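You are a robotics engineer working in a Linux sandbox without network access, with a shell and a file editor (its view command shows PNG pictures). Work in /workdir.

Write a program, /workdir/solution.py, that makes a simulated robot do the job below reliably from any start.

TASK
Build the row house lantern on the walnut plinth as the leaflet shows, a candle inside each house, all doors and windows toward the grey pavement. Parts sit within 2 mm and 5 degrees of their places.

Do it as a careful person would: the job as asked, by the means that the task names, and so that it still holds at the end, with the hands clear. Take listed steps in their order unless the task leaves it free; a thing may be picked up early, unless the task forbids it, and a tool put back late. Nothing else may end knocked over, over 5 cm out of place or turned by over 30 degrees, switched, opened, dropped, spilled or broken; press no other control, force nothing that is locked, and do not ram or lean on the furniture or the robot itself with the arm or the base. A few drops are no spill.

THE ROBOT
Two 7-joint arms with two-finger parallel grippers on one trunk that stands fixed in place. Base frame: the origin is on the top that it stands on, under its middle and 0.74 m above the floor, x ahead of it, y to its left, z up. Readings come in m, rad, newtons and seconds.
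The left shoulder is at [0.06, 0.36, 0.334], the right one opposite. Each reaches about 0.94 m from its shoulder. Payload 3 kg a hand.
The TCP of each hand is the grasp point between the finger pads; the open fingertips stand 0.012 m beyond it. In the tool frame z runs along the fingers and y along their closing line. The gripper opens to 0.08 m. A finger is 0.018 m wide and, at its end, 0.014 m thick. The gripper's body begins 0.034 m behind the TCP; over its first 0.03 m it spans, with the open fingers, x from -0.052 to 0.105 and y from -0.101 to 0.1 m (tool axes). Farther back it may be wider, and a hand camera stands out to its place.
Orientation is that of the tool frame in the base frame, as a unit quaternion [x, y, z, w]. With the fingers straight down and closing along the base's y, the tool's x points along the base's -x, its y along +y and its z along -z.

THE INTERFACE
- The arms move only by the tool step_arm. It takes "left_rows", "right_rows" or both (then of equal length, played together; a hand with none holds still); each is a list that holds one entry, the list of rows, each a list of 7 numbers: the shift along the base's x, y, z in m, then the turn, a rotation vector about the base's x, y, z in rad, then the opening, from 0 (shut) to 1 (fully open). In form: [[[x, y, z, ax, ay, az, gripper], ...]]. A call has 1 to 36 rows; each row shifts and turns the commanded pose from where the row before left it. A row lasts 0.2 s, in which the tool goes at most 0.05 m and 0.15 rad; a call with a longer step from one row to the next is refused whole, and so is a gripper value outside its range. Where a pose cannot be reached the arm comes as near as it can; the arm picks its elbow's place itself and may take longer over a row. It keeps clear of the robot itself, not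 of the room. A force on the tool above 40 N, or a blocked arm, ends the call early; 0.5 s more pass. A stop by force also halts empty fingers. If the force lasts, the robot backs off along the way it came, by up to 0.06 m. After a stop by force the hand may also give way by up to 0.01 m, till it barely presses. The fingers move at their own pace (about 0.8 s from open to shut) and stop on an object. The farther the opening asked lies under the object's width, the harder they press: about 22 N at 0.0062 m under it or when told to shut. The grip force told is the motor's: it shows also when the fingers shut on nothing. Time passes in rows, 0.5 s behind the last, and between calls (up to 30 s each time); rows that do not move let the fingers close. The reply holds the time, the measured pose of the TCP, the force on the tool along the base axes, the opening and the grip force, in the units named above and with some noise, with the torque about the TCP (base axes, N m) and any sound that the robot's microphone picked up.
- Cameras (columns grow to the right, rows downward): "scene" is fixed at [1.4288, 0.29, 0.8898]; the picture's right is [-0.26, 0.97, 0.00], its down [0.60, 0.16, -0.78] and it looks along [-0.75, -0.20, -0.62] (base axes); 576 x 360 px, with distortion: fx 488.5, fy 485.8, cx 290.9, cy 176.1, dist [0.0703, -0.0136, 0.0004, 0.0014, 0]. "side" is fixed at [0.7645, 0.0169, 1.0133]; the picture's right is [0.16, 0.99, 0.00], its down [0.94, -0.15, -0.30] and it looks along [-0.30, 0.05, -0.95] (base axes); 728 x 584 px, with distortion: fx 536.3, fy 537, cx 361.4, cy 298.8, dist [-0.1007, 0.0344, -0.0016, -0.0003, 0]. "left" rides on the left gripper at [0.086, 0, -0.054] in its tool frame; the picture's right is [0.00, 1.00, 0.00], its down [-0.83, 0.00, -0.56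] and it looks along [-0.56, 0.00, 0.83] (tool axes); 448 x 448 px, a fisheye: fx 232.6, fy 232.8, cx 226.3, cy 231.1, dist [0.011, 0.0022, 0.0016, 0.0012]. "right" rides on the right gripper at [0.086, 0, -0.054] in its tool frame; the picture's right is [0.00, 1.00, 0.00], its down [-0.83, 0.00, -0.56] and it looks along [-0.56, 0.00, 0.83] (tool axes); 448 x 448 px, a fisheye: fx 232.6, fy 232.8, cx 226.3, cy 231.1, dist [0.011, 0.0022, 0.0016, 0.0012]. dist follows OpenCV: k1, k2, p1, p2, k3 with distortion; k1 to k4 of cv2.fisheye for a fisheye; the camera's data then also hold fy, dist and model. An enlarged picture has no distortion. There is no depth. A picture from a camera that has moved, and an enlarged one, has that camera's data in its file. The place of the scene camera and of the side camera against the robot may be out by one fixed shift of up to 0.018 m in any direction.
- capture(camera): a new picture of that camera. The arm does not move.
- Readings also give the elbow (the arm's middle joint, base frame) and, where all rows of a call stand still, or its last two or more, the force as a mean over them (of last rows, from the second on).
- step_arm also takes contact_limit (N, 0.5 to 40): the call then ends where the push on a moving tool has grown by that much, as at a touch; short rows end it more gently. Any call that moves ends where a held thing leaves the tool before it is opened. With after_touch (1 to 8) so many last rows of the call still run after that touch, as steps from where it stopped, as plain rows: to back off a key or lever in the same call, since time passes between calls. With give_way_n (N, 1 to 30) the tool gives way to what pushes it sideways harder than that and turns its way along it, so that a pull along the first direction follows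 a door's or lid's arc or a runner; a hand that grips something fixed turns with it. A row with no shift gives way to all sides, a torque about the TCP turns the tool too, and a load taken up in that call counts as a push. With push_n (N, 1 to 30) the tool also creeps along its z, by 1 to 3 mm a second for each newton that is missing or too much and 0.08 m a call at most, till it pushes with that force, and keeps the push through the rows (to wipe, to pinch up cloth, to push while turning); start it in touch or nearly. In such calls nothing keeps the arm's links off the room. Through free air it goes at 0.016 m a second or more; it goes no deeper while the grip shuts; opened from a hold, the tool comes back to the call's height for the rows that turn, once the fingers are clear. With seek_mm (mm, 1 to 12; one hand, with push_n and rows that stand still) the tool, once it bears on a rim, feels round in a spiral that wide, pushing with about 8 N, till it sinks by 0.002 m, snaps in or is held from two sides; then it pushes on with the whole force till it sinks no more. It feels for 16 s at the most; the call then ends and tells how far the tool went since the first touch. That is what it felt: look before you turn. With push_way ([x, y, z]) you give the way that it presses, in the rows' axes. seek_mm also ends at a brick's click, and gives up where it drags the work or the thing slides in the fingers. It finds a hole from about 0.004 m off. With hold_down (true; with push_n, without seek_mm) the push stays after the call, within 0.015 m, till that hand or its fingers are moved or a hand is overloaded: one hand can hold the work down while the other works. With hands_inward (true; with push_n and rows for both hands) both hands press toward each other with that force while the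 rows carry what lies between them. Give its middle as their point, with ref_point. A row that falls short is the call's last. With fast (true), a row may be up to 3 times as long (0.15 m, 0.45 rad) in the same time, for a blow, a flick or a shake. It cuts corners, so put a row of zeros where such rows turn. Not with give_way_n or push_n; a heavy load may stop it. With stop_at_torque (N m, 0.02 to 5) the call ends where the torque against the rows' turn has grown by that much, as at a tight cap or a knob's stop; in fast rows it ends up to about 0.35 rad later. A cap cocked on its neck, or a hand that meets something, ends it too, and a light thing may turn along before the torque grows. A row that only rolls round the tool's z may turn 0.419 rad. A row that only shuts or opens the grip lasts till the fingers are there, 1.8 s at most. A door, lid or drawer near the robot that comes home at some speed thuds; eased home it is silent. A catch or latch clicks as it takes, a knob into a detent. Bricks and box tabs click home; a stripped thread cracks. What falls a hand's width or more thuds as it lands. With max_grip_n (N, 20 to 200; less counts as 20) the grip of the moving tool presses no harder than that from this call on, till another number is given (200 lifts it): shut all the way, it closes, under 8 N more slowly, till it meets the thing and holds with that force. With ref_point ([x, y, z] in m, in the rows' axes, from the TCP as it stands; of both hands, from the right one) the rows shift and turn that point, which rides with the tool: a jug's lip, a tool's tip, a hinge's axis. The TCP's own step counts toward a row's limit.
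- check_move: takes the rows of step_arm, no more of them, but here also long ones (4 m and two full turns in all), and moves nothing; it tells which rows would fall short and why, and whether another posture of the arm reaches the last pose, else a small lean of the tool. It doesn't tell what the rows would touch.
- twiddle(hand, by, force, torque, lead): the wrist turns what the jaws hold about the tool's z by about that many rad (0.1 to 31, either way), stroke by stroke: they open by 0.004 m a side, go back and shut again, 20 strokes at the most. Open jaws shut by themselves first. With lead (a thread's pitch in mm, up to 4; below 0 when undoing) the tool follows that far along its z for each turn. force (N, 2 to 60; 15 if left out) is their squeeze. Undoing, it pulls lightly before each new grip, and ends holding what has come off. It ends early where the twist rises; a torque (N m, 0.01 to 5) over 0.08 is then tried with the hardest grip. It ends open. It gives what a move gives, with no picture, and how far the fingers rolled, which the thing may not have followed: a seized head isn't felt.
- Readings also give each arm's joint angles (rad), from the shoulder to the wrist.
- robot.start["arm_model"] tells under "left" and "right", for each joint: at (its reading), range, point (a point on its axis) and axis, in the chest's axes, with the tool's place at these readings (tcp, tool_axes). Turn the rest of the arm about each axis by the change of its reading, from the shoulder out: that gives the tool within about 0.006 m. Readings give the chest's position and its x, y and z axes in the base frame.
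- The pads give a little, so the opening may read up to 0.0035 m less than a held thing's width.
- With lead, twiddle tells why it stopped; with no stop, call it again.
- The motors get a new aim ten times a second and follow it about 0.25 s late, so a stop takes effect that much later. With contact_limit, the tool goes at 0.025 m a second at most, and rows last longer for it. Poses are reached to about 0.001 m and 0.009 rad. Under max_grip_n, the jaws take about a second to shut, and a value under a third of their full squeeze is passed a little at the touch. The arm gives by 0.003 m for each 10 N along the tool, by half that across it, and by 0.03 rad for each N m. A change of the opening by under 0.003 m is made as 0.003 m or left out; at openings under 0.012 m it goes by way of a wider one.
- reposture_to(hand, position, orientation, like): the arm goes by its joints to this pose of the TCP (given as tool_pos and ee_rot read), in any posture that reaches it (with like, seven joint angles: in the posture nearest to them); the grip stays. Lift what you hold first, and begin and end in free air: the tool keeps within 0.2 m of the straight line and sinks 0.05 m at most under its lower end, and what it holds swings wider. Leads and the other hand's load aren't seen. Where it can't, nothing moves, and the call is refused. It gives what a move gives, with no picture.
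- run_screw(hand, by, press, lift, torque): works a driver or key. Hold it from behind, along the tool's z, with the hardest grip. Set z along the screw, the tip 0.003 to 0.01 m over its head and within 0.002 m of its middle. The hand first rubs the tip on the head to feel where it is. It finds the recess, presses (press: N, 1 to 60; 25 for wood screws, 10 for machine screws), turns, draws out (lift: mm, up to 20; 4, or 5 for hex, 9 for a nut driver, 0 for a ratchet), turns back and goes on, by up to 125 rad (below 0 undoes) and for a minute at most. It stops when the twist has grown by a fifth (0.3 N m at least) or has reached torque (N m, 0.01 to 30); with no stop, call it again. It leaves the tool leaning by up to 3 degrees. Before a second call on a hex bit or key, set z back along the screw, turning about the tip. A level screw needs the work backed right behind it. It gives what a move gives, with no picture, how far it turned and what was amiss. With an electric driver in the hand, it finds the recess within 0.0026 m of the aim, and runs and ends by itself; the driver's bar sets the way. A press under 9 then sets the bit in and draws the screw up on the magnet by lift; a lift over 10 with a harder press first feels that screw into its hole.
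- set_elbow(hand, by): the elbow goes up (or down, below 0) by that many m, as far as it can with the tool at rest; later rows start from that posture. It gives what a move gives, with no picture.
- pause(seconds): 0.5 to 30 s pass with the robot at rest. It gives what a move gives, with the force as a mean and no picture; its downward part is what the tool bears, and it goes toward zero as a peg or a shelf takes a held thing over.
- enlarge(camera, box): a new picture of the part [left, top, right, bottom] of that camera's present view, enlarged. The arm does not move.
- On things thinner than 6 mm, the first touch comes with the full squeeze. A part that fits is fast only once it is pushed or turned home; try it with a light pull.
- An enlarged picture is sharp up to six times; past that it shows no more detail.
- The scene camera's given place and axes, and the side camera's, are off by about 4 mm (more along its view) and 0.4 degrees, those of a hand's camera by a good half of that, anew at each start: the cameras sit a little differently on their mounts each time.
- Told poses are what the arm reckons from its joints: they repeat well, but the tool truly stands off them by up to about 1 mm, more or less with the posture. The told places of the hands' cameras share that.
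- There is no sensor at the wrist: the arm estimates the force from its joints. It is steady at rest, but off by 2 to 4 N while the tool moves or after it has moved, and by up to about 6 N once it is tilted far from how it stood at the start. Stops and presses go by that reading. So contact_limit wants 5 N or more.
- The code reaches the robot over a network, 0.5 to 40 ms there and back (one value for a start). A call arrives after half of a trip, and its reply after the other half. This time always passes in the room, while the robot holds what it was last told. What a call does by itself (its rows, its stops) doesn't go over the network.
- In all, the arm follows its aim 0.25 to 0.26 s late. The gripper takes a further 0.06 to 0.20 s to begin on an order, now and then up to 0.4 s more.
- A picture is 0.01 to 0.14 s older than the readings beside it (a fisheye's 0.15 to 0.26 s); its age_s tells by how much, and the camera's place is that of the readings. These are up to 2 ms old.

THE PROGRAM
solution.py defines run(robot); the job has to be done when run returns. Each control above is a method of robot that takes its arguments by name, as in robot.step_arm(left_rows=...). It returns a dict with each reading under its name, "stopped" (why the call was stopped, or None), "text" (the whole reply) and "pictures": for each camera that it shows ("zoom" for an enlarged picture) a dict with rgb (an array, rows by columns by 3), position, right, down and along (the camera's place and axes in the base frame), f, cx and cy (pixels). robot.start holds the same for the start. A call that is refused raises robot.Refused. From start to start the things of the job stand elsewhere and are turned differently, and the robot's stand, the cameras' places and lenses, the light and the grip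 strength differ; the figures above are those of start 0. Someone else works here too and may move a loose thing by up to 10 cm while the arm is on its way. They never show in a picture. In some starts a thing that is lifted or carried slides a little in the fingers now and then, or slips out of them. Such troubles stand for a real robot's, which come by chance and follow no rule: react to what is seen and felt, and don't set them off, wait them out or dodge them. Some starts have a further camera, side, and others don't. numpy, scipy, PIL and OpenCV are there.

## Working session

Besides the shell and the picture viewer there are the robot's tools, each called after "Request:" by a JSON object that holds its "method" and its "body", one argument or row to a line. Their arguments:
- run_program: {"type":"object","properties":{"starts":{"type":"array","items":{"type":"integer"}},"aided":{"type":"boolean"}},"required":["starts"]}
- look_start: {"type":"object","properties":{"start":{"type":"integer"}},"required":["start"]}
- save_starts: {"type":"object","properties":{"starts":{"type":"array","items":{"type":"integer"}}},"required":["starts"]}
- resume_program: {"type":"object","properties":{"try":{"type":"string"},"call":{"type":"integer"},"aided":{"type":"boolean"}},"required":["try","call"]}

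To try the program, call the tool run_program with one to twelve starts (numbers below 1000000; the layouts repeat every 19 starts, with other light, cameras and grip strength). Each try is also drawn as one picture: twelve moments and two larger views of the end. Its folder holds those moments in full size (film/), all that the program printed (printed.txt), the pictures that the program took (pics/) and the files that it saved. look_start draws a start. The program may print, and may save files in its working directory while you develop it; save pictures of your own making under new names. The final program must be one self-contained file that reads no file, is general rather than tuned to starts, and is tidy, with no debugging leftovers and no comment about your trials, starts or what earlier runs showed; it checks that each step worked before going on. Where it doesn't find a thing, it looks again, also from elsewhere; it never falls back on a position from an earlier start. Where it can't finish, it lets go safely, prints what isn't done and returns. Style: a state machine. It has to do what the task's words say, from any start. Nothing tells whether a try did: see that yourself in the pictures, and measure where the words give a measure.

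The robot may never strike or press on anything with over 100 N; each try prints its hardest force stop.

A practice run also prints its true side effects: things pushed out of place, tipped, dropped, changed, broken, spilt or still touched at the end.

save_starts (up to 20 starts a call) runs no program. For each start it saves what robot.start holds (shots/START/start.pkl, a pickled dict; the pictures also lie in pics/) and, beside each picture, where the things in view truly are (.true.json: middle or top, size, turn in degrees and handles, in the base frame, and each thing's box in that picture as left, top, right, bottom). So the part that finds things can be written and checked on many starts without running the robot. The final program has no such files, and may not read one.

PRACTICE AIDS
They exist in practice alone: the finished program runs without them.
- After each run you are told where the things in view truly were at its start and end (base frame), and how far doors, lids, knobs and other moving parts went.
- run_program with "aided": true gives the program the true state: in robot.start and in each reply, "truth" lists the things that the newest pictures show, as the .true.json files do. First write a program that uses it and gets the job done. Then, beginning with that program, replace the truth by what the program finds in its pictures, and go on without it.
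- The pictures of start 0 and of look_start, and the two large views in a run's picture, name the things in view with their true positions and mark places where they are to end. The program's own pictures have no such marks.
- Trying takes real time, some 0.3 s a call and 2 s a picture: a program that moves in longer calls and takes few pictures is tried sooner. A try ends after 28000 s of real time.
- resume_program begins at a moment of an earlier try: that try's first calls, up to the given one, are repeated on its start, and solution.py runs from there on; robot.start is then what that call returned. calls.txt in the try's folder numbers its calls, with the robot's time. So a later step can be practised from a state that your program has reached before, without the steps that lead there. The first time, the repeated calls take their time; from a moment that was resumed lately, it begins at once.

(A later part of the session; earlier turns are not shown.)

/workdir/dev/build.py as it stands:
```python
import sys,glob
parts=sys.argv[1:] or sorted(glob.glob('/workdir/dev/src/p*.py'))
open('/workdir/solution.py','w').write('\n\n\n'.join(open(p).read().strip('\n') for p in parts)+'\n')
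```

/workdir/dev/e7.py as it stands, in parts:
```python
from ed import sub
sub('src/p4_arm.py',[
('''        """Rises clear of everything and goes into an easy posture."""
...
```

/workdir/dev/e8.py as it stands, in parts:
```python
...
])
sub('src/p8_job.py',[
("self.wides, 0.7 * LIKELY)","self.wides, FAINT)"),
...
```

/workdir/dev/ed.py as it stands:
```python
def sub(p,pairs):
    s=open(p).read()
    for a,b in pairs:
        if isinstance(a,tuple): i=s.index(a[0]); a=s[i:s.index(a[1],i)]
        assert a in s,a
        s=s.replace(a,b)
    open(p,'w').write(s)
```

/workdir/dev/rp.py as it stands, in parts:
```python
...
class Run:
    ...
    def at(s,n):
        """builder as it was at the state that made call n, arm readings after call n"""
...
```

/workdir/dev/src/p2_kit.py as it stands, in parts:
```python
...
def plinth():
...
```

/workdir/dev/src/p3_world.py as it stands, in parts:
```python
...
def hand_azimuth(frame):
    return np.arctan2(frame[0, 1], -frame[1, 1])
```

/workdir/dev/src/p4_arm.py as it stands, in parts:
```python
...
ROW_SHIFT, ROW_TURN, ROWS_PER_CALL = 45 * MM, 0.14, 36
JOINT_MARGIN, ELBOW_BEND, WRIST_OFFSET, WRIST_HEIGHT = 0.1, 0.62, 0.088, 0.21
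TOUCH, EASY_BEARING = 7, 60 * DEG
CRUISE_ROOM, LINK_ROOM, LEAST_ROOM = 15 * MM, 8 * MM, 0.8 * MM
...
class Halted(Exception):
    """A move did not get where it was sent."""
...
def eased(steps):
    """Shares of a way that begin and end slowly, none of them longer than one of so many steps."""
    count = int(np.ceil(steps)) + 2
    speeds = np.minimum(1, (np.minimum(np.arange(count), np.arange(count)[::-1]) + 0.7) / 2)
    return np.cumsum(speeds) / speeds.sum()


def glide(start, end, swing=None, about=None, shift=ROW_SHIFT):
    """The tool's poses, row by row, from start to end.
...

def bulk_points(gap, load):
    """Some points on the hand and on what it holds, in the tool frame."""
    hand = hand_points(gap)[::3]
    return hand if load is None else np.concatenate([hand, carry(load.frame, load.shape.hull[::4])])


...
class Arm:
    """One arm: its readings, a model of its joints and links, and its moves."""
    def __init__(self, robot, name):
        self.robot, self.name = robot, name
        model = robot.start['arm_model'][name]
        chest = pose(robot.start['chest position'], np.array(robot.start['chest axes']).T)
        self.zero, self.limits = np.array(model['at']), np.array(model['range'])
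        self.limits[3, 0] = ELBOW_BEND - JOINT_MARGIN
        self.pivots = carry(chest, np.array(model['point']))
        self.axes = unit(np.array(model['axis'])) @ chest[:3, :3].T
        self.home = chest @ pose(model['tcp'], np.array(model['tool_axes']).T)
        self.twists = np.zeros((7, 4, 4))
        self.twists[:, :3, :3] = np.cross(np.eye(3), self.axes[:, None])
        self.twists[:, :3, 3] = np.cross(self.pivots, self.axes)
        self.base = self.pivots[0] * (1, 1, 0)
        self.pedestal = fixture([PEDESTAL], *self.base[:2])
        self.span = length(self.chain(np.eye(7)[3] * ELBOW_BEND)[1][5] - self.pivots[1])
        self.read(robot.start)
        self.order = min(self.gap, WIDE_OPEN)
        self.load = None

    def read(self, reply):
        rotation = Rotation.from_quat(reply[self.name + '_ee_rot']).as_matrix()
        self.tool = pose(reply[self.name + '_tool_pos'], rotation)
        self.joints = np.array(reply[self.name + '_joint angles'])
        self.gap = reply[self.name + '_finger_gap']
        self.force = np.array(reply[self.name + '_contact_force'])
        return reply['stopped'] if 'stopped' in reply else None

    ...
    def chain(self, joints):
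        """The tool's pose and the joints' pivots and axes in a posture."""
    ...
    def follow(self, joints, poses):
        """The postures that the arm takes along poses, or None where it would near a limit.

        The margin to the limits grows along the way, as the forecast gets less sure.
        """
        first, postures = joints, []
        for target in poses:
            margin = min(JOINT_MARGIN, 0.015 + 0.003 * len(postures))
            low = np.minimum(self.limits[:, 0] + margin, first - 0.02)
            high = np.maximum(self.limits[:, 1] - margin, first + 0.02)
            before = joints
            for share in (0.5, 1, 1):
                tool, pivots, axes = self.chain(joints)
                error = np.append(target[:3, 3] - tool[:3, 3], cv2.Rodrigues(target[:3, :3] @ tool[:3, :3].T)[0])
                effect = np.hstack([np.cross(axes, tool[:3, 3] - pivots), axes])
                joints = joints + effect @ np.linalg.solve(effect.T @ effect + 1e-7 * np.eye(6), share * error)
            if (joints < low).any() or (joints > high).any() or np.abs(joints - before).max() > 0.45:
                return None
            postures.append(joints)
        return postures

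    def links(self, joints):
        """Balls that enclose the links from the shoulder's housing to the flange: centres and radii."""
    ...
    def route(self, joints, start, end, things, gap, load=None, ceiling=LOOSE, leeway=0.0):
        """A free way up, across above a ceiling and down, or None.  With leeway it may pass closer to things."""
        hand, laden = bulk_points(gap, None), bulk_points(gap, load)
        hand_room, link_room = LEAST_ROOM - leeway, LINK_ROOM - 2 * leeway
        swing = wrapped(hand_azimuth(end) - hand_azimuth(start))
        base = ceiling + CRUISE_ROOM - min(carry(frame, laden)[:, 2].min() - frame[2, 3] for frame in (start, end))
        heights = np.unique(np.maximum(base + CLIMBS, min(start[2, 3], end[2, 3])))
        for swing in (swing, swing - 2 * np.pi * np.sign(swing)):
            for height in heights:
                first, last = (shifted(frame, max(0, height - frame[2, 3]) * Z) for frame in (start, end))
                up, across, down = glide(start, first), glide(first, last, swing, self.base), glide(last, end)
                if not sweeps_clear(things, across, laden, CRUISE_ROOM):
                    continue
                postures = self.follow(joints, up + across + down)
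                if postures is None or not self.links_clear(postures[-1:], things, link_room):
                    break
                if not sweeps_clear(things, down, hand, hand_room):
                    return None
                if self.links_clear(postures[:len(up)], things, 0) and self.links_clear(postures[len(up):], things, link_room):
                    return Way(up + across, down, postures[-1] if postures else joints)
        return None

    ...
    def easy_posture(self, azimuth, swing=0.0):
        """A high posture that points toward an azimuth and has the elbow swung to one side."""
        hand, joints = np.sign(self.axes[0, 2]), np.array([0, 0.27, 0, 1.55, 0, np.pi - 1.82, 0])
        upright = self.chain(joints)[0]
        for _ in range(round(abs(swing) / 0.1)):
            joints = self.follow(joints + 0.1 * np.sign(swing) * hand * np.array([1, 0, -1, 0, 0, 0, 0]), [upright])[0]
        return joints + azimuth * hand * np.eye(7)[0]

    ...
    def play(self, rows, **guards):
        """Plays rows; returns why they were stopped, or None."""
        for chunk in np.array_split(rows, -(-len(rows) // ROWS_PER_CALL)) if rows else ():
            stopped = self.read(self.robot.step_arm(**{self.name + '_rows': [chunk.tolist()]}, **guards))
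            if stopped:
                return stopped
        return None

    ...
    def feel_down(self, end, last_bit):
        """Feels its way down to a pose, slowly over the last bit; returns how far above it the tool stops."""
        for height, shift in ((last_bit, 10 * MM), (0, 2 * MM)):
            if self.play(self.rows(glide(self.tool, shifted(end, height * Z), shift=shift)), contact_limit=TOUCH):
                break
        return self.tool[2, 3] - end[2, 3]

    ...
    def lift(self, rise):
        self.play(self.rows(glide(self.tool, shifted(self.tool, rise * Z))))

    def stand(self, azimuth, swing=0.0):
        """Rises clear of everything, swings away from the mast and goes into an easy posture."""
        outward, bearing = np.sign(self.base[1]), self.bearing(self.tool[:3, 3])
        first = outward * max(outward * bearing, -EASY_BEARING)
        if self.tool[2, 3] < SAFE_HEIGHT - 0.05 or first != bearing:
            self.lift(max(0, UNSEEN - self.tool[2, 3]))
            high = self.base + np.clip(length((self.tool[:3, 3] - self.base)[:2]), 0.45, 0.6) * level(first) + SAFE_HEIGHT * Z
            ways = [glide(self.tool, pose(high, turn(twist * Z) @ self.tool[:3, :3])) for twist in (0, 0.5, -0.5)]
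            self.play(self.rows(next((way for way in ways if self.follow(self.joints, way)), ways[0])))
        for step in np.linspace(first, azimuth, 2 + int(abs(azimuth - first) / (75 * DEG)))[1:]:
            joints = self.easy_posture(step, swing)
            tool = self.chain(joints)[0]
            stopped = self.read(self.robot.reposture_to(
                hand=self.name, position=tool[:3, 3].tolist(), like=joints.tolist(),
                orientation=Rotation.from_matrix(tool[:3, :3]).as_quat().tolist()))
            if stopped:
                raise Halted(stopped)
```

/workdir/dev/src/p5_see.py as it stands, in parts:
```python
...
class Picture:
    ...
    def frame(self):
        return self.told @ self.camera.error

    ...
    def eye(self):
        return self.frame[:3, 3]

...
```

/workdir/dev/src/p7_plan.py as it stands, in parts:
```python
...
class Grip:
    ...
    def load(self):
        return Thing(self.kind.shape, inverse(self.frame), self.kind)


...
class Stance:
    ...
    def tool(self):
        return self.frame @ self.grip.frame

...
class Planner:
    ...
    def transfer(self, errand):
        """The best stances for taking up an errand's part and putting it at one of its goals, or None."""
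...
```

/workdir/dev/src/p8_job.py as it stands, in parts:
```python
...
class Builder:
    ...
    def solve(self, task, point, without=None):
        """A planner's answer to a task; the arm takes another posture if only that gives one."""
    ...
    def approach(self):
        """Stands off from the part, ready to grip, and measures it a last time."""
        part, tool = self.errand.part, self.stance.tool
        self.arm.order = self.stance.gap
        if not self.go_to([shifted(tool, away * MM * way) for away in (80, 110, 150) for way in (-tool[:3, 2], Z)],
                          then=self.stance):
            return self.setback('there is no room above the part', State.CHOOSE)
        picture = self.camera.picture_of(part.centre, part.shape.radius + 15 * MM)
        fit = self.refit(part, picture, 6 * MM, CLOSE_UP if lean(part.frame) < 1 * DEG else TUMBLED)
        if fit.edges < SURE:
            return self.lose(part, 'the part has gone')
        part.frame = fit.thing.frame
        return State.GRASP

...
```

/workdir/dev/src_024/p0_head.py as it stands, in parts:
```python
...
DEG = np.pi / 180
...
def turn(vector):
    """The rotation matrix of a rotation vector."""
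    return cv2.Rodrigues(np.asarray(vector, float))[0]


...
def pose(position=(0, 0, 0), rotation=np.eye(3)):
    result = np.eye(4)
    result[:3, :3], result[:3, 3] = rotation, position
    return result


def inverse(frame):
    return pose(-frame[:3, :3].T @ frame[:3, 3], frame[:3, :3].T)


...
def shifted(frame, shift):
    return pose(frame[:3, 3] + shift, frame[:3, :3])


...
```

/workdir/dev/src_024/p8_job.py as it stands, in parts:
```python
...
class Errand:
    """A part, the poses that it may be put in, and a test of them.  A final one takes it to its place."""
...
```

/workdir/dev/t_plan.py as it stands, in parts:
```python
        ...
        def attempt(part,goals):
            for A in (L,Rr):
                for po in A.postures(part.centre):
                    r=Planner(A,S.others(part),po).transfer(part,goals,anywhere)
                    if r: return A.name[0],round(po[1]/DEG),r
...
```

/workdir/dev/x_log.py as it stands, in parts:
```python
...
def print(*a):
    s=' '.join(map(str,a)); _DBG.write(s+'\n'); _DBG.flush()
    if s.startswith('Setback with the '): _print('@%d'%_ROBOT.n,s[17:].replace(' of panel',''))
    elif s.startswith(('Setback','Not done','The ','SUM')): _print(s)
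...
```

View /tmp/a.png

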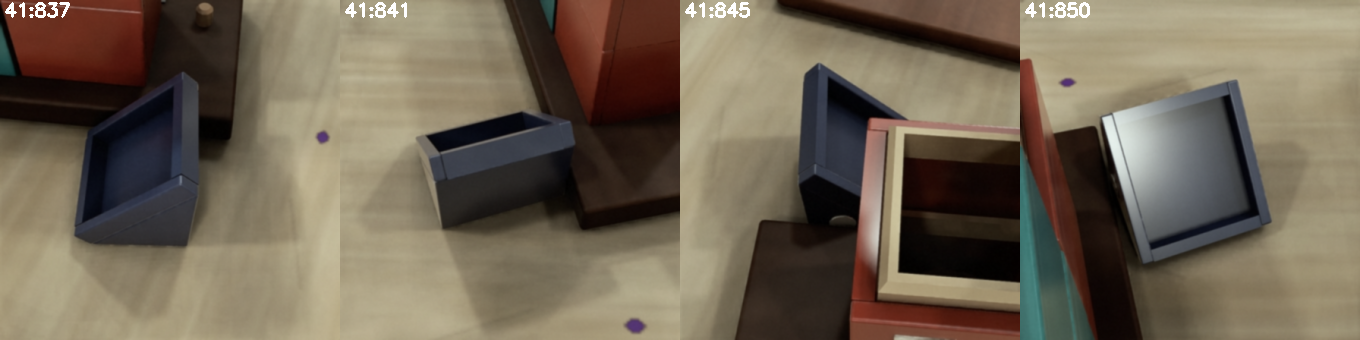

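```bash
cd /workdir/runs; f(){ echo "--- $1 $2"; grep -B$3 -A$4 -m1 "$2" 025_start$1/debug.txt | cut -c1-150; }; f 46 "teal ground floor of panel 3: a part" 8 6; f 46 "mansard roof of panel 6: a part" 8 4; f 51 "no way down" 9 4; f 51 "does not go down" 10 7; f 51 "no longer fits" 4 4; f 41 "set aside" 8 4
```

```text
--- 46 teal ground floor of panel 3: a part
choose>INSPECT n210 t234 real342 cpu0 == the teal ground floor of panel 3
plan>APPROACH n212 t234 real359 cpu10 left final=False az64 tilt-10 gap68 at [-0.013  0.     0.039]
    refit@216 teal ground floor e0.86 p0.70 s597 moved [ 0.3  1.5 -0.2] err 0.4 0.7 y-0.3
    feel -0.1 force [ 1.  -0.1 -1.2]
grasp>TRANSPORT n221 t258 real375 cpu0 gap 56.1
    held@226 e0.84 p0.90 s623 moved [-0.1  0.4 -0.7] turn 0.4 err -0.1 -0.2 y-0.1
    stopped@230: in row 10 (left hand): the force on the tool changed by as much as was asked; the 
    feel 4.0 force [-2.1 -0.5  0.4]
Setback with the teal ground floor of panel 3: a part is set aside
choose>INSPECT n231 t273 real404 cpu0 == the teal ground floor of panel 3
    examine@235 teal ground floor 1 e0.83 p0.59 s1086 lean 0 err -1.1 0.7 y0.0
plan>APPROACH n237 t281 real413 cpu0 left final=True az45 tilt0 gap64 at [0.    0.    0.036]
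    refit@241 teal ground floor e0.83 p0.71 s884 moved [1.  0.2 0.2] err -0.1 0.9 y-0.0
    feel 0.6 force [ 1.4  0.3 -0.5]
grasp>TRANSPORT n246 t294 real426 cpu0 gap 51.7
--- 46 mansard roof of panel 6: a part
    examine@920 mansard roof 1 e0.82 p0.80 s488 lean 0 err -0.0 0.1 y-0.1
plan>APPROACH n922 t1118 real1479 cpu19 left final=False az45 tilt-30 gap59 at [0.011 0.    0.023]
    refit@926 mansard roof e0.79 p0.87 s243 moved [-0.5  0.4 -1. ] err -0.5 0.5 y-0.1
    feel 0.3 force [ 0.6 -1.8 -0.4]
grasp>TRANSPORT n931 t1149 real1490 cpu0 gap 52.1
    held@936 e0.82 p0.94 s258 moved [-0.9 -0.2 -1.8] turn 0.2 err 0.7 0.4 y-0.1
    stopped@940: in row 9 (left hand): the force on the tool changed by as much as was asked; the c
    feel 3.5 force [ 1.  -1.9  1.1]
Setback with the mansard roof of panel 6: a part is set aside
choose>INSPECT n941 t1165 real1515 cpu0 == the mansard roof of panel 6
    examine@945 mansard roof 1 e0.89 p0.57 s476 lean 0 err 0.7 -0.9 y-0.1
plan>APPROACH n947 t1171 real1522 cpu0 left final=True az-135 tilt-0 gap64 at [0.    0.    0.023]
    refit@951 mansard roof e0.90 p0.88 s317 moved [-1.5 -0.1 -0.6] err -0.8 -1.0 y-0.2
--- 51 no way down
choose>INSPECT n113 t116 real187 cpu0 == the candle of panel 2
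    examine@118 candle 1 e0.67 p0.77 s186 lean 0 err -2.5 0.4 y0.0
plan>APPROACH n120 t128 real198 cpu0 left final=True az-12 tilt0 gap47 at [0.   0.   0.02]
    refit@124 candle e0.65 p0.84 s187 moved [0.9 0.  0.3] err -1.6 0.4 y0.0
    feel 0.4 force [-0.7 -0.9  0.2]
grasp>TRANSPORT n129 t138 real208 cpu0 gap 33.2
    held@134 e0.81 p0.66 s177 moved [ 3.4 -0.1 -6.8] turn 0.2 err 1.1 -0.7 y0.0
    build@135 True err 1.3 -1.1 y0.0
    refit@135 plinth e0.83 p0.62 s2685 moved [0.1 0.  0.1] err 1.4 -1.1 y0.0
Setback with the candle of panel 2: there is no way down
Setback with the candle of panel 2: there is no way to carry it
    held@140 e0.82 p0.80 s177 moved [-0.2  0.2 -0.2] turn 0.3 err 1.2 0.2 y0.0
    stopped@144: in row 5 (left hand): the force on the tool changed by as much as was asked; the c
    feel 10.4 force [-0.7 -1.3 -1.2]
--- 51 does not go down
    examine@1231 tree 1 e0.78 p0.94 s205 lean 0 
plan>APPROACH n1233 t1529 real1960 cpu30 left final=True az-0 tilt20 gap38 at [-0.011  0.     0.044]
    refit@1237 tree e0.95 p0.98 s154 moved [ 0.2  0.1 -0.4] 
    feel -0.1 force [-0.9 -1.4 -3.1]
grasp>TRANSPORT n1242 t1568 real1968 cpu0 gap 24.4
    held@1247 e0.79 p0.73 s177 moved [-0.4  0.  -1. ] turn 0.2 
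    build@1248 True err 1.2 0.7 y0.1
    refit@1248 plinth e0.95 p0.74 s402 moved [ 0.1 -0.2  0.3] err 1.3 0.6 y-0.0
    stopped@1252: in row 5 (left hand): the force on the tool changed by as much as was asked; the c
    feel 8.2 force [-1.4 -0.2 -1.8]
Setback with the tree of panel 8: it does not go down
    held@1257 e0.77 p0.74 s177 moved [ 0.1 -0.1  0.1] turn 0.1 
    build@1258 True err 1.5 0.6 y0.0
    refit@1258 plinth e0.94 p0.57 s399 moved [ 0.1 -0.1  0.1] err 1.6 0.5 y-0.0
    feel 0.3 force [ 0.3 -1.  -2.9]
    trim [0.2 0.2 0.6]
    build@1270 True err 1.5 0.5 y0.2
choose>MEASURE n1270 t1607 real2035 cpu0 == the tree of panel 8
--- 51 no longer fits
choose>INSPECT n574 t662 real860 cpu0 == the teal upper floor of panel 4
    examine@578 teal upper floor 1 e0.85 p0.68 s1060 lean 0 err 1.4 -1.3 y0.0
plan>APPROACH n580 t666 real865 cpu0 left final=True az-138 tilt0 gap64 at [0.   0.   0.03]
    refit@587 teal upper floor e0.83 p0.69 s880 moved [-1.3 -0.1 -0.1] err 0.2 -1.4 y0.1
Setback with the teal upper floor of panel 4: the grip no longer fits
grasp>CHOOSE n587 t679 real875 cpu0 gap 64.0
choose>INSPECT n587 t679 real875 cpu0 == the teal upper floor of panel 4
    examine@591 teal upper floor 1 e0.84 p0.67 s1060 lean 0 err 1.6 -1.4 y0.1
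plan>APPROACH n593 t688 real884 cpu0 left final=True az-138 tilt0 gap64 at [0.   0.   0.03]
--- 41 set aside
    examine@223 teal ground floor 1 e0.83 p0.68 s1041 lean 0 err 0.3 0.2 y0.1
plan>APPROACH n225 t241 real381 cpu10 left final=False az40 tilt-10 gap68 at [ 0.006 -0.     0.036]
    refit@229 teal ground floor e0.86 p0.73 s1017 moved [0.6 0.5 0.5] err 0.9 0.7 y0.1
    feel 0.8 force [0.6 1.4 0.3]
grasp>TRANSPORT n234 t260 real391 cpu0 gap 55.7
    held@239 e0.78 p0.81 s938 moved [0.1 0.2 0.7] turn 0.1 err 0.9 -1.4 y0.1
    stopped@243: in row 10 (left hand): the force on the tool changed by as much as was asked; the 
    feel 4.7 force [1.  1.1 0.9]
Setback with the teal ground floor of panel 3: a part is set aside
choose>INSPECT n244 t275 real416 cpu0 == the teal ground floor of panel 3
    examine@248 teal ground floor 1 e0.86 p0.63 s1120 lean 0 err 0.0 -0.1 y0.1
plan>APPROACH n250 t278 real421 cpu0 left final=True az45 tilt-0 gap64 at [0.    0.    0.036]
    refit@254 teal ground floor e0.91 p0.68 s886 moved [0.3 1.5 0.2] err 0.3 1.3 y0.1
```

```bash
cd /workdir/dev; export OMP_NUM_THREADS=1; cat > /tmp/t.py <<'EOF'
import sys; sys.path.insert(0,'/workdir/dev')
from rp import *
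np.set_printoptions(precision=2,suppress=True,linewidth=200)
r=Run('025_start39'); b=r.at(602); a=b.arm
print(a.joints, hand_azimuth(a.tool)/DEG, np.arcsin(a.tool[2,0])/DEG)
goal=b.plinth.frame@b.step.place; end=goal@inverse(a.load.frame)
print(end[:3,3]); 
import copy
lim=a.limits.copy(); a.limits=lim*1.5; a.limits[3,0]=.4
for q in a.follow(a.joints,glide(a.tool,shifted(end,(a.tool[2,3]-end[2,3])*Z))+glide(shifted(end,(a.tool[2,3]-end[2,3])*Z),end)): print(q)
b=r.at(598); a=b.arm; 
rows=np.array(r.log[599][1]['left_rows'][0]); T=a.tool; P=[]
for w in rows: T=pose(T[:3,3]+w[:3],turn(w[3:6])@T[:3,:3]); P.append(T)
print('forecast'); 
for q in a.follow(a.joints,P)[::3]: print(q)
print(a.follow(a.joints,P)[-1])
EOF
python3 /tmp/t.py
```

```text
[ 1.19  0.33 -0.22  2.33  2.   -0.37 -1.18] 175.08315290563368 -30.03642197422597
[0.43 0.07 0.09]Traceback (most recent call last):
  File "/tmp/t.py", line 10, in <module>
    for q in a.follow(a.joints,glide(a.tool,shifted(end,(a.tool[2,3]-end[2,3])*Z))+glide(shifted(end,(a.tool[2,3]-end[2,3])*Z),end)): print(q)
             ~~~~~~~~^^^^^^^^^^^^^^^^^^^^^^^^^^^^^^^^^^^^^^^^^^^^^^^^^^^^^^^^^^^^^^^^^^^^^^^^^^^^^^^^^^^^^^^^^^^^^^^^^^^^^^^^^^^^^^^
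TypeError: 'NoneType' object is not iterable
```

```bash
cd /workdir/dev; export OMP_NUM_THREADS=1; cat > /tmp/t.py <<'EOF'
import sys; sys.path.insert(0,'/workdir/dev')
from rp import *
np.set_printoptions(precision=2,suppress=True,linewidth=200)
r=Run('025_start39'); b=r.at(602); a=b.arm
goal=b.plinth.frame@b.step.place; end=goal@inverse(a.load.frame)
print(a.tool[:3,3],end[:3,3],hand_azimuth(end)/DEG)
a.limits=a.limits*1.5; a.limits[3,0]=.4
q=a.joints
for T in glide(a.tool,end,shift=.01): 
    n=a.follow(q,[T]); print(n and n[0]); q=n[0] if n else q
b=r.at(598); a=b.arm; 
rows=np.array(r.log[599][1]['left_rows'][0]); T=a.tool; P=[]
for w in rows: T=pose(T[:3,3]+w[:3],turn(w[3:6])@T[:3,:3]); P.append(T)
print('forecast'); 
for q in a.follow(a.joints,P)[::3]: print(q)
print(a.follow(a.joints,P)[-1])
EOF
python3 /tmp/t.py; grep -A3 "== the red upper" ../runs/025_start39/debug.txt | head; python3 - <<'EOF'
import pickle
d=pickle.load(open('/workdir/runs/025_start39/calls.pkl','rb'))
for i in (603,604): print(d['log'][i][2]['text'][:400]); print()
EOF
```

```text
[0.44 0.07 0.15] [0.43 0.07 0.09] 175.5111088733097
[ 1.22  0.34 -0.24  2.34  1.98 -0.36 -1.14]
[ 1.27  0.36 -0.29  2.35  1.93 -0.34 -1.07]
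[ 1.34  0.38 -0.35  2.37  1.86 -0.3  -0.97]
[ 1.45  0.42 -0.45  2.4   1.78 -0.26 -0.85]
[ 1.65  0.49 -0.65  2.43  1.74 -0.15 -0.74]
[ 1.74  0.57 -0.74  2.41  1.84 -0.09 -0.79]
[ 1.78  0.61 -0.77  2.4   1.9  -0.05 -0.82]
[ 1.79  0.63 -0.78  2.39  1.92 -0.04 -0.83]
forecast
[ 1.41  1.01 -0.49  1.32  0.52  1.46 -3.13]
[ 1.43  0.9  -0.52  1.34  0.48  1.55 -3.11]
[ 1.41  0.83 -0.56  1.48  0.6   1.49 -2.95]
[ 1.41  0.73 -0.61  1.68  0.76  1.37 -2.74]
[ 1.44  0.62 -0.67  1.89  0.92  1.22 -2.54]
[ 1.49  0.52 -0.73  2.08  1.08  1.03 -2.35]
[ 1.55  0.42 -0.77  2.24  1.25  0.82 -2.16]
[ 1.61  0.35 -0.8   2.36  1.44  0.58 -1.98]
[ 1.67  0.31 -0.8   2.42  1.65  0.34 -1.8 ]
[ 1.71  0.32 -0.79  2.42  1.84  0.12 -1.6 ]
[ 1.63  0.34 -0.67  2.42  1.82 -0.11 -1.18]
[ 1.16  0.33 -0.19  2.33  1.99 -0.38 -1.16]
[ 1.16  0.33 -0.19  2.33  1.99 -0.38 -1.16]
choose>INSPECT n582 t640 real837 cpu0 == the red upper floor of panel 4
    examine@586 red upper floor 1 e0.81 p0.63 s1060 lean 0 err 1.6 -0.3 y0.3
plan>APPROACH n588 t645 real845 cpu2 left final=True az-46 tilt-30 gap68 at [ 0.013 -0.     0.027]
    refit@592 red upper floor e0.73 p0.54 s842 moved [ 0.6 -0.7 -0.3] err 2.3 -1.0 y0.3
time: 668.8
left_tool_pos: [0.4406, 0.0715, 0.2777]
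left_ee_rot: [0.042, 0.965, -0.009, 0.259]
left_contact_force: [1.5, 0.1, -3.4]
left_torque: [0.03, 0.05, -0.23]
left_finger_gap: 0.0561
left_grasp_force: 38.9
left_joint angles: [1.876, 0.22, -1.107, 2.087, 2.866, -0.576, -2.208]
left_elbow: [0.0989, 0.2382, 0.634]
left hand out of reach, approached as far as the arm can: row 6 (row 6: joint 5, 

time: 669.5
left_tool_pos: [0.441, 0.0728, 0.2818]
left_ee_rot: [0.042, 0.964, -0.012, 0.264]
left_contact_force: [0.0, 2.2, -4.2]
left_torque: [-0.12, -0.13, -0.31]
left_finger_gap: 0.0561
left_grasp_force: 39.3
left_joint angles: [1.909, 0.202, -1.131, 2.096, 2.833, -0.574, -2.176]
left_elbow: [0.098, 0.2431, 0.6369]
left hand out of reach, approached as far as the arm can: row 1 (row 1: joint 5
```

```bash
cd /workdir/dev; export OMP_NUM_THREADS=1; cat > t_sing.py <<'EOF'
from rp import *
np.set_printoptions(precision=2,suppress=True,linewidth=200)
rows=[]
for p in sorted(glob.glob('/workdir/runs/02[2-9]*/calls.pkl')):
    d=pickle.load(open(p,'rb'))
    class R: start=d['start']
    a=Arm(R,'left'); best_={}
    for i,(n,kw,c,t) in enumerate(d['log'],1):
        if isinstance(c,dict) and 'left_joint angles' in c:
            q=np.array(c['left_joint angles']); tool,pv,ax=a.chain(q); E=np.hstack([np.cross(ax,tool[:3,3]-pv),ax]); m=np.sqrt(np.linalg.det(E.T@E))
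            sn=[x for x in d['snaps'] if x['n']<i][-1]; k=sn['step']
            if k not in best_ or m<best_[k][0]: best_[k]=(m,p.split('/')[-2],k,sn['state'],q)
    rows+=best_.values()
rows.sort(key=lambda r:r[0]); print(len(rows),np.percentile([r[0] for r in rows],[1,5,10,25,50]).round(3)*100)
for r in rows[:32]: print('%.4f'%r[0],*r[1:])
EOF
python3 t_sing.py
```

```text
451 [0.6 1.3 1.7 2.  2.5]
0.0022 023_start34 15 seat [ 1.51 -0.16 -0.56  2.73  1.72 -0.13  1.48]
0.0030 024_start45 15 recover [ 0.19  1.21  0.48  0.43 -0.47  2.06 -3.18]
0.0030 022_start22 15 transport [-1.16 -0.04  1.89  2.7  -2.14  0.13 -0.71]
0.0039 024_start45 14 plan [ 0.29  1.17  0.02  0.49 -0.02  1.5  -3.14]
0.0049 022_start33 16 approach [-1.25  0.3   1.25  2.63  1.6   0.04  0.87]
0.0071 025_start44 9 approach [-0.87  0.18  1.87  2.79  1.05  0.35 -2.14]
0.0077 022_start36 15 seat [ 0.85 -0.29  0.04  2.9   1.5   0.09  1.51]
0.0082 023_start31 16 seat [ 1.07 -0.18 -0.15  2.79  1.45  0.04  1.57]
0.0083 022_start33 5 seat [ 1.96  0.13 -1.06  2.73  0.14  0.2   0.35]
0.0090 024_start43 15 seat [ 1.42 -0.26 -0.65  2.83  1.03  0.11 -1.52]
0.0091 024_start45 16 seat [ 0.62 -0.05  0.01  2.65 -1.55 -0.   -1.58]
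0.0091 024_start43 9 measure [ 1.83 -0.04 -1.39  2.43  0.36  0.73 -1.77]
0.0092 023_start32 16 seat [-1.18 -0.31  2.15  2.65 -1.91  0.13 -0.42]
0.0098 023_start25 2 transport [-0.26  0.1   0.91  2.78 -0.24  0.3  -2.89]
0.0101 024_start40 15 transport [ 0.54 -0.12  0.36  2.89 -1.11  0.2  -1.36]
0.0104 023_start31 7 grasp [-0.12  0.33  1.32  2.74  1.01  0.19 -2.16]
0.0106 025_start54 15 seat [ 0.44 -0.2   0.33  2.8  -1.26  0.12 -1.55]
0.0109 023_start25 8 seat [ 1.9  -0.01 -1.2   2.65 -0.02  0.49 -0.36]
0.0121 025_start51 2 transport [ 0.24  0.06  0.6   2.8  -0.12  0.29 -3.02]
0.0123 023_start25 16 transport [-1.29  0.43  1.75  2.91  0.52  0.04  1.58]
0.0125 025_start39 6 recover [ 2.41  0.17 -1.65  2.11  2.83 -0.58 -2.21]
0.0126 025_start46 11 grasp [ 0.34  0.02  0.37  2.84 -0.    0.29  1.49]
0.0130 024_start43 12 measure [ 1.75 -0.02 -1.31  2.43  0.39  0.74 -1.78]
0.0131 023_start27 4 approach [-0.64 -0.33  1.59  2.73  1.    0.61  0.85]
0.0133 024_start47 11 seat [ 0.82  0.05 -0.02  2.4  -2.15  0.01 -0.97]
0.0133 023_start32 2 transport [ 0.42  0.05  0.44  2.8  -0.07  0.29 -3.05]
0.0135 024_start47 16 seat [ 1.19 -0.06 -0.13  2.67  1.35  0.1   1.62]
0.0140 022_start37 16 measure [-0.67  0.07  1.76  2.42 -0.49  0.82  1.98]
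0.0141 022_start37 14 measure [-0.67  0.07  1.77  2.42 -0.49  0.81  1.98]
0.0142 023_start29 9 measure [ 1.89  0.02 -1.35  2.33  0.17  0.84 -1.97]
0.0142 025_start46 4 grasp [ 0.87  0.26  0.02  2.76 -0.06  0.12 -1.41]
0.0146 025_start44 2 transport [ 0.28  0.05  0.42  2.78 -0.04  0.31 -3.04]
```

```bash
cd /workdir/dev; export OMP_NUM_THREADS=1; cat >> /tmp/t.py <<'EOF'
def ag(q):
    tool,pv,ax=a.chain(q); E=np.hstack([np.cross(ax,tool[:3,3]-pv),ax]); return np.sqrt(np.linalg.det(E.T@E))
print((np.array([ag(q) for q in a.follow(a.joints,P)])*1e3).round())
print(ag(np.array([.2,1.1,0,.62,0,1.5,0])),ag(a.easy_posture(0)))
EOF
python3 /tmp/t.py | tail -2; cat t_plan.py
```

```text
[105. 104. 103. 102. 104. 107. 109. 111. 111. 111. 109. 105. 101.  95.  89.  82.  75.  68.  61.  54.  47.  42.  36.  32.  28.  24.  20.  17.  14.  11.   7.   6.  13.  16.]
0.02183096171239816 0.0962026305140734
from off import *
K={k.name:k for k in list(KINDS.values())+[TRAY,LEAFLET,PLINTH]}
def show(s): 
    g=s.grip.frame; return 'tilt%.0f m%.1f'%((np.pi-lean(s.tool))/DEG*np.sign(s.tool[2,0]+1e-9),(s.gap-s.grip.width)*500)
for st in map(int,sys.argv[1:]):
    class R: start=start(st)
    L,Rr=Arm(R,'left'),Arm(R,'right'); S=Scene([MAST,L.pedestal,Rr.pedestal])
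    S.things=[Thing(K[n].shape,f,K[n]) for n,f in pickle.load(open('scene_10.pkl','rb')) if n in('tray','leaflet')]
    seen=[]
    for t in truth(st):
        if t['name'] in KINDS and all(length(np.array(t['centre'])-c)>.01 for c in seen): seen.append(np.array(t['centre'])); S.things.append(from_truth(t))
    P=S.all(PLINTH)[0]; P.frame[2,3]=0; out=[]; t0=time.time()
    for step in leaflet_steps():
        goal=P.frame@step.place; c=[t for t in S.all(step.kind) if not hasattr(t,'done')]
        if not c: 
            c=[S.resting(step.kind,np.eye(3),S.free_spots(Thing(step.kind.shape,pose(),step.kind),P.centre)[0])]; S.things+=c
            if step.kind is not TREE: out.append('(fake %s)'%step.kind.name)
        part=c[0]; goals=spins(step.kind,goal); t1=time.time()
        def attempt(part,goals):
            for A in (L,Rr):
                for po in A.postures(part.centre):
                    r=Planner(A,S.others(part),po).transfer(part,goals,anywhere)
                    if r: return A.name[0],round(po[1]/DEG),r
        r=attempt(part,goals); tag=''
        if r is None:
            r=attempt(part,[S.resting(part.kind,turn(a*DEG*Z),s).frame for s in S.free_spots(part,P.centre) for a in range(0,360,45)]); tag='STAGE'
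        if r is None: out.append('NONE %s %s;'%(step.kind.name,part.centre[:2].round(2)))
        elif tag or r[:2]!=('l',0) or time.time()-t1>4: out.append('%s %s %s%d r%.0f %s>%s %.0fs;'%(tag,step.kind.name[:9],r[0],r[1],r[2][0].grip.cost/.6,show(r[2][0]),show(r[2][1]),time.time()-t1))
        part.frame=goal; part.done=1
    print(st,round(heading(P.frame)/DEG),'%.0fs'%(time.time()-t0),' '.join(out),flush=True)
```

```bash
cd /workdir/dev; export OMP_NUM_THREADS=1; cp -r src src_025; cat > /tmp/e1.py <<'EOF'
from ed import sub
sub('src/p4_arm.py',[
("JOINT_MARGIN, ELBOW_BEND, WRIST_OFFSET, WRIST_HEIGHT = 0.1, 0.62, 0.088, 0.21\n",
 "JOINT_MARGIN, ELBOW_BEND, WRIST_BEND, LEAST_AGILITY = 0.1, 0.62, -0.25, 0.011\nWRIST_OFFSET, WRIST_HEIGHT = 0.088, 0.21\n"),
("self.limits[3, 0] = ELBOW_BEND - JOINT_MARGIN","self.limits[[3, 5], 0] = ELBOW_BEND - JOINT_MARGIN, WRIST_BEND - JOINT_MARGIN"),
('''        """The postures that the arm takes along poses, or None where it would near a limit.

        The margin to the limits grows along the way, as the forecast gets less sure.
        """
        first, postures = joints, []
''','''        """The postures that the arm takes along poses, or None where it would near a limit or a singular posture.

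        The margin to the limits grows along the way, as the forecast gets less sure.
        """
        first, postures, agilities = joints, [], []
'''),
('''                joints = joints + effect @ np.linalg.solve(effect.T @ effect + 1e-7 * np.eye(6), share * error)
            if (joints < low).any() or (joints > high).any() or np.abs(joints - before).max() > 0.45:
                return None
''','''                joints = joints + effect @ np.linalg.solve(effect.T @ effect + 1e-7 * np.eye(6), share * error)
            agilities.append(abs(np.linalg.det(effect.T @ effect)) ** 0.5)
            if (joints < low).any() or (joints > high).any() or np.abs(joints - before).max() > 0.45:
                return None
            if agilities[-1] < min(LEAST_AGILITY, 0.8 * agilities[0]):
                return None
'''),
('''def bulk_points(gap, load):''','''def raised(tool, rise):
    """A pose of the tool that is so much higher, along the plane of the pads."""
    way = Z - tool[2, 1] * tool[:3, 1]
    return shifted(tool, rise * way / way[2])


def bulk_points(gap, load):'''),
("first, last = (shifted(frame, max(0, height - frame[2, 3]) * Z) for frame in (start, end))","first, last = (raised(frame, max(0, height - frame[2, 3])) for frame in (start, end))"),
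("glide(self.tool, shifted(end, height * Z), shift=shift)","glide(self.tool, raised(end, height), shift=shift)"),
("self.play(self.rows(glide(self.tool, shifted(self.tool, rise * Z))))","self.play(self.rows(glide(self.tool, raised(self.tool, rise))))"),
('''            joints = self.easy_posture(step, swing)
            tool = self.chain(joints)[0]
            stopped = self.read(self.robot.reposture_to(
                hand=self.name, position=tool[:3, 3].tolist(), like=joints.tolist(),
                orientation=Rotation.from_matrix(tool[:3, :3]).as_quat().tolist()))
            if stopped:
                raise Halted(stopped)
''','''            self.reposture(self.easy_posture(step, swing))

    def reposture(self, joints, tries=4):
        """Goes by the joints into a posture.  Where the robot finds no way, the tool is led a part of it."""
        tool = self.chain(joints)[0]
        try:
            stopped = self.read(self.robot.reposture_to(
                hand=self.name, position=tool[:3, 3].tolist(), like=joints.tolist(),
                orientation=Rotation.from_matrix(tool[:3, :3]).as_quat().tolist()))
        except self.robot.Refused as refusal:
            if tries == 1:
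                raise Halted(str(refusal))
            change = (joints - self.joints) / 4
            poses = [self.chain(self.joints + share * change)[0] for share in eased(np.abs(change).sum() / 0.06)]
            self.play(self.rows([shifted(frame, max(0, self.tool[2, 3] - frame[2, 3]) * Z) for frame in poses]))
            return self.reposture(joints, tries - 1)
        if stopped:
            raise Halted(stopped)
'''),
])
sub('src/p8_job.py',[
("for away in (80, 110, 150) for way in (-tool[:3, 2], Z)],","for away in (80, 110, 150) for way in (-tool[:3, 2], Z)],"),
])
sub('t_plan.py',[("def attempt(part,goals):","def attempt(part,goals,final=True):"),("transfer(part,goals,anywhere)","transfer(Errand(part,goals,final))"),("for a in range(0,360,45)]); tag","for a in range(0,360,45)],False); tag")])
EOF
python3 -c "exec(open('/tmp/e1.py').read())"; cat off.py | head -20
(timeout 570 python3 t_plan.py 0 1 2 3 4 5 6 7 8 9 > /tmp/c1.txt 2>&1 &) ; timeout 570 python3 t_plan.py 10 11 12 13 14 15 16 17 18 > /tmp/c2.txt 2>&1; sleep 15; cat /tmp/c1.txt /tmp/c2.txt | cut -c1-260
```

```text
"""offline: rebuild Picture objects from a log.pkl"""
from util import *
import sys,time
_loadsample=None
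for f in sorted(glob.glob('/workdir/dev/src/p[0-7]*.py')): exec(compile(open(f).read(),f,'exec'))
KINDS={'walnut plinth':PLINTH,'battery candle':CANDLE,'chimney pot':CHIMNEY,'gable roof piece':GABLE,'flat roof piece':FLAT,'mansard roof piece':MANSARD,'model tree':TREE}
for c in COLOURS: KINDS[c+' ground floor piece']=GROUND[c]; KINDS[c+' upper floor piece']=UPPER[c]
def from_truth(t):
    k=KINDS[t['name']]; c=np.array(t['centre']); yaw=t['yaw']*DEG
    z=0.005 if c[2]-k.shape.half[2]>0.0025 else 0
    return Thing(k.shape,pose((c[0],c[1],z),turn(Z*yaw)),k)
def load(path):
    d=pickle.load(open(path,'rb'))
    class R: start=d['start']
    arm=Arm(R,'left'); cam=Camera(arm); pics={}
    for z in d['log']:
        arm.tool,arm.gap=z['tool'],z['gap']; pics.setdefault(z['tag'],[]).append(Picture(cam,z))
    pts=square(0.3,30)+(0.42,0.05,0); cam.balance(pics['wide'],pts)
    return cam,pics,d['truth']
def draw(pic,things,z=1,covers=None):
0 170 23s  tree l0 r8 tilt30 m6.0>tilt30 m6.0 17s;
1 -95 11s  teal grou l50 r1 tilt-20 m6.0>tilt-20 m6.0 1s;
2 -11 32s  mansard r l90 r1 tilt0 m6.0>tilt0 m6.0 4s;  tree l0 r8 tilt30 m6.0>tilt30 m6.0 22s;
3 -31 37s STAGE teal grou l0 r8 tilt-10 m6.0>tilt-10 m6.0 7s;  mansard r l90 r1 tilt-10 m6.0>tilt-10 m6.0 3s;  tree l0 r8 tilt30 m6.0>tilt30 m6.0 21s;
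4 114 15s  mansard r l90 r1 tilt0 m6.0>tilt0 m6.0 5s;
5 -66 23s  mansard r l90 r1 tilt0 m6.0>tilt0 m6.0 4s;  tree l0 r1 tilt-20 m6.0>tilt-20 m3.5 11s;
6 118 15s  mansard r l90 r0 tilt-10 m6.0>tilt-10 m6.0 6s;
7 150 26s  tree l0 r8 tilt30 m6.0>tilt30 m6.0 20s;
8 -128 54s STAGE teal grou l0 r13 tilt-10 m6.0>tilt-10 m6.0 7s; STAGE mansard r l90 r1 tilt0 m6.0>tilt0 m6.0 21s;  tree l0 r8 tilt30 m6.0>tilt30 m6.0 19s;
10 -92 14s  mansard r l90 r1 tilt0 m6.0>tilt0 m6.0 4s;
11 103 17s  mansard r l90 r0 tilt-10 m6.0>tilt-10 m6.0 7s;
12 120 23s STAGE teal grou l0 r8 tilt-10 m6.0>tilt-10 m6.0 8s;  mansard r l90 r1 tilt-10 m6.0>tilt-10 m6.0 4s;  tree l0 r1 tilt-30 m6.0>tilt-30 m6.0 6s;
13 -167 42s STAGE mansard r l90 r1 tilt0 m6.0>tilt0 m6.0 21s;  tree l0 r8 tilt30 m6.0>tilt30 m6.0 15s;
14 156 29s  mansard r l90 r4 tilt10 m6.0>tilt10 m6.0 8s;  tree l0 r8 tilt30 m6.0>tilt30 m6.0 16s;
15 -76 13s  mansard r l90 r1 tilt0 m6.0>tilt0 m6.0 4s;
16 -14 29s  mansard r l90 r1 tilt-10 m6.0>tilt-10 m6.0 4s;  tree l0 r8 tilt30 m6.0>tilt30 m6.0 20s;
17 -49 25s  mansard r l90 r1 tilt0 m6.0>tilt0 m6.0 4s;  tree l0 r8 tilt40 m6.0>tilt40 m6.0 15s;
18 -15 29s  mansard r l50 r4 tilt10 m3.5>tilt10 m6.0 4s;  tree l0 r8 tilt30 m6.0>tilt30 m6.0 18s;
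```

```bash
cd /workdir/dev; export OMP_NUM_THREADS=1; tail -2 /tmp/c1.txt | cut -c1-200; sed 's/^def show/LEAST_AGILITY=0; WRIST_BEND=-.48\ndef show/' t_plan.py > t_plan0.py
(timeout 570 python3 t_plan0.py 0 1 2 3 4 5 6 7 8 9 > /tmp/c1.txt 2>&1 &) ; timeout 570 python3 t_plan0.py 10 11 12 13 14 15 16 17 18 > /tmp/c2.txt 2>&1; sleep 40; cat /tmp/c1.txt /tmp/c2.txt | cut -c1-260 | sed 's/ m6.0//g'; grep -h -A3 "== the tree" ../runs/02[2-5]*/debug.txt | grep "^plan" | awk '{print $6,$7,$8,$9}' | sed 's/az[-0-9]* //' | sort | uniq -c
```

```text
7 150 26s  tree l0 r8 tilt30 m6.0>tilt30 m6.0 20s;
8 -128 54s STAGE teal grou l0 r13 tilt-10 m6.0>tilt-10 m6.0 7s; STAGE mansard r l90 r1 tilt0 m6.0>tilt0 m6.0 21s;  tree l0 r8 tilt30 m6.0>tilt30 m6.0 19s;
0 170 27s  tree l0 r8 tilt30>tilt30 18s;
1 -95 11s  teal grou l50 r1 tilt-20>tilt-20 1s;
2 -11 35s  mansard r l90 r1 tilt0>tilt0 4s;  tree l0 r8 tilt30>tilt30 25s;
3 -31 42s STAGE teal grou l0 r8 tilt-10>tilt-10 8s;  mansard r l90 r1 tilt-10>tilt-10 4s;  tree l0 r8 tilt30>tilt30 24s;
4 114 17s  mansard r l90 r1 tilt0>tilt0 5s;  tree l0 r0 tilt-30>tilt-30 4s;
5 -66 27s  mansard r l90 r1 tilt0>tilt0 5s;  tree l0 r1 tilt-20>tilt-20 m3.5 13s;
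6 118 17s  mansard r l90 r0 tilt-10>tilt-10 7s;
7 150 31s  tree l0 r8 tilt30>tilt30 24s;
8 -128 61s STAGE teal grou l0 r13 tilt-10>tilt-10 8s; STAGE mansard r l90 r1 tilt0>tilt0 24s;  tree l0 r8 tilt30>tilt30 22s;
9 136 22s  tree l0 r4 tilt-30>tilt-30 14s;
10 -92 17s  mansard r l90 r1 tilt0>tilt0 5s;
11 103 17s  mansard r l90 r0 tilt-10>tilt-10 7s;
12 120 25s STAGE teal grou l0 r8 tilt-10>tilt-10 8s;  mansard r l90 r1 tilt-10>tilt-10 5s;  tree l0 r1 tilt-30>tilt-30 6s;
13 -167 46s STAGE mansard r l90 r1 tilt0>tilt0 23s;  tree l0 r8 tilt30>tilt30 17s;
14 156 32s  mansard r l90 r4 tilt10>tilt10 8s;  tree l0 r8 tilt30>tilt30 18s;
15 -76 16s  mansard r l90 r1 tilt0>tilt0 5s;
16 -14 36s  mansard r l90 r1 tilt-10>tilt-10 4s;  tree l0 r8 tilt30>tilt30 25s;
17 -49 29s  mansard r l90 r1 tilt0>tilt0 4s;  tree l0 r8 tilt40>tilt40 17s;
18 -15 32s  mansard r l50 r4 tilt10 m3.5>tilt10 4s;  tree l0 r8 tilt30>tilt30 21s;
      2 left final=False tilt3
      1 left final=True tilt-10
      5 left final=True tilt-20
      1 left final=True tilt-27
      2 left final=True tilt-28
     23 left final=True tilt-30
      1 left final=True tilt-40
      4 left final=True tilt0
      4 left final=True tilt20
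     13 left final=True tilt30
```

```bash
cd /workdir/dev; export OMP_NUM_THREADS=1; timeout 200 python3 t_plan.py 9; python3 build.py src/p*.py x_log.py
```

```text
9 136 21s  tree l0 r4 tilt-30 m6.0>tilt-30 m6.0 14s;
```

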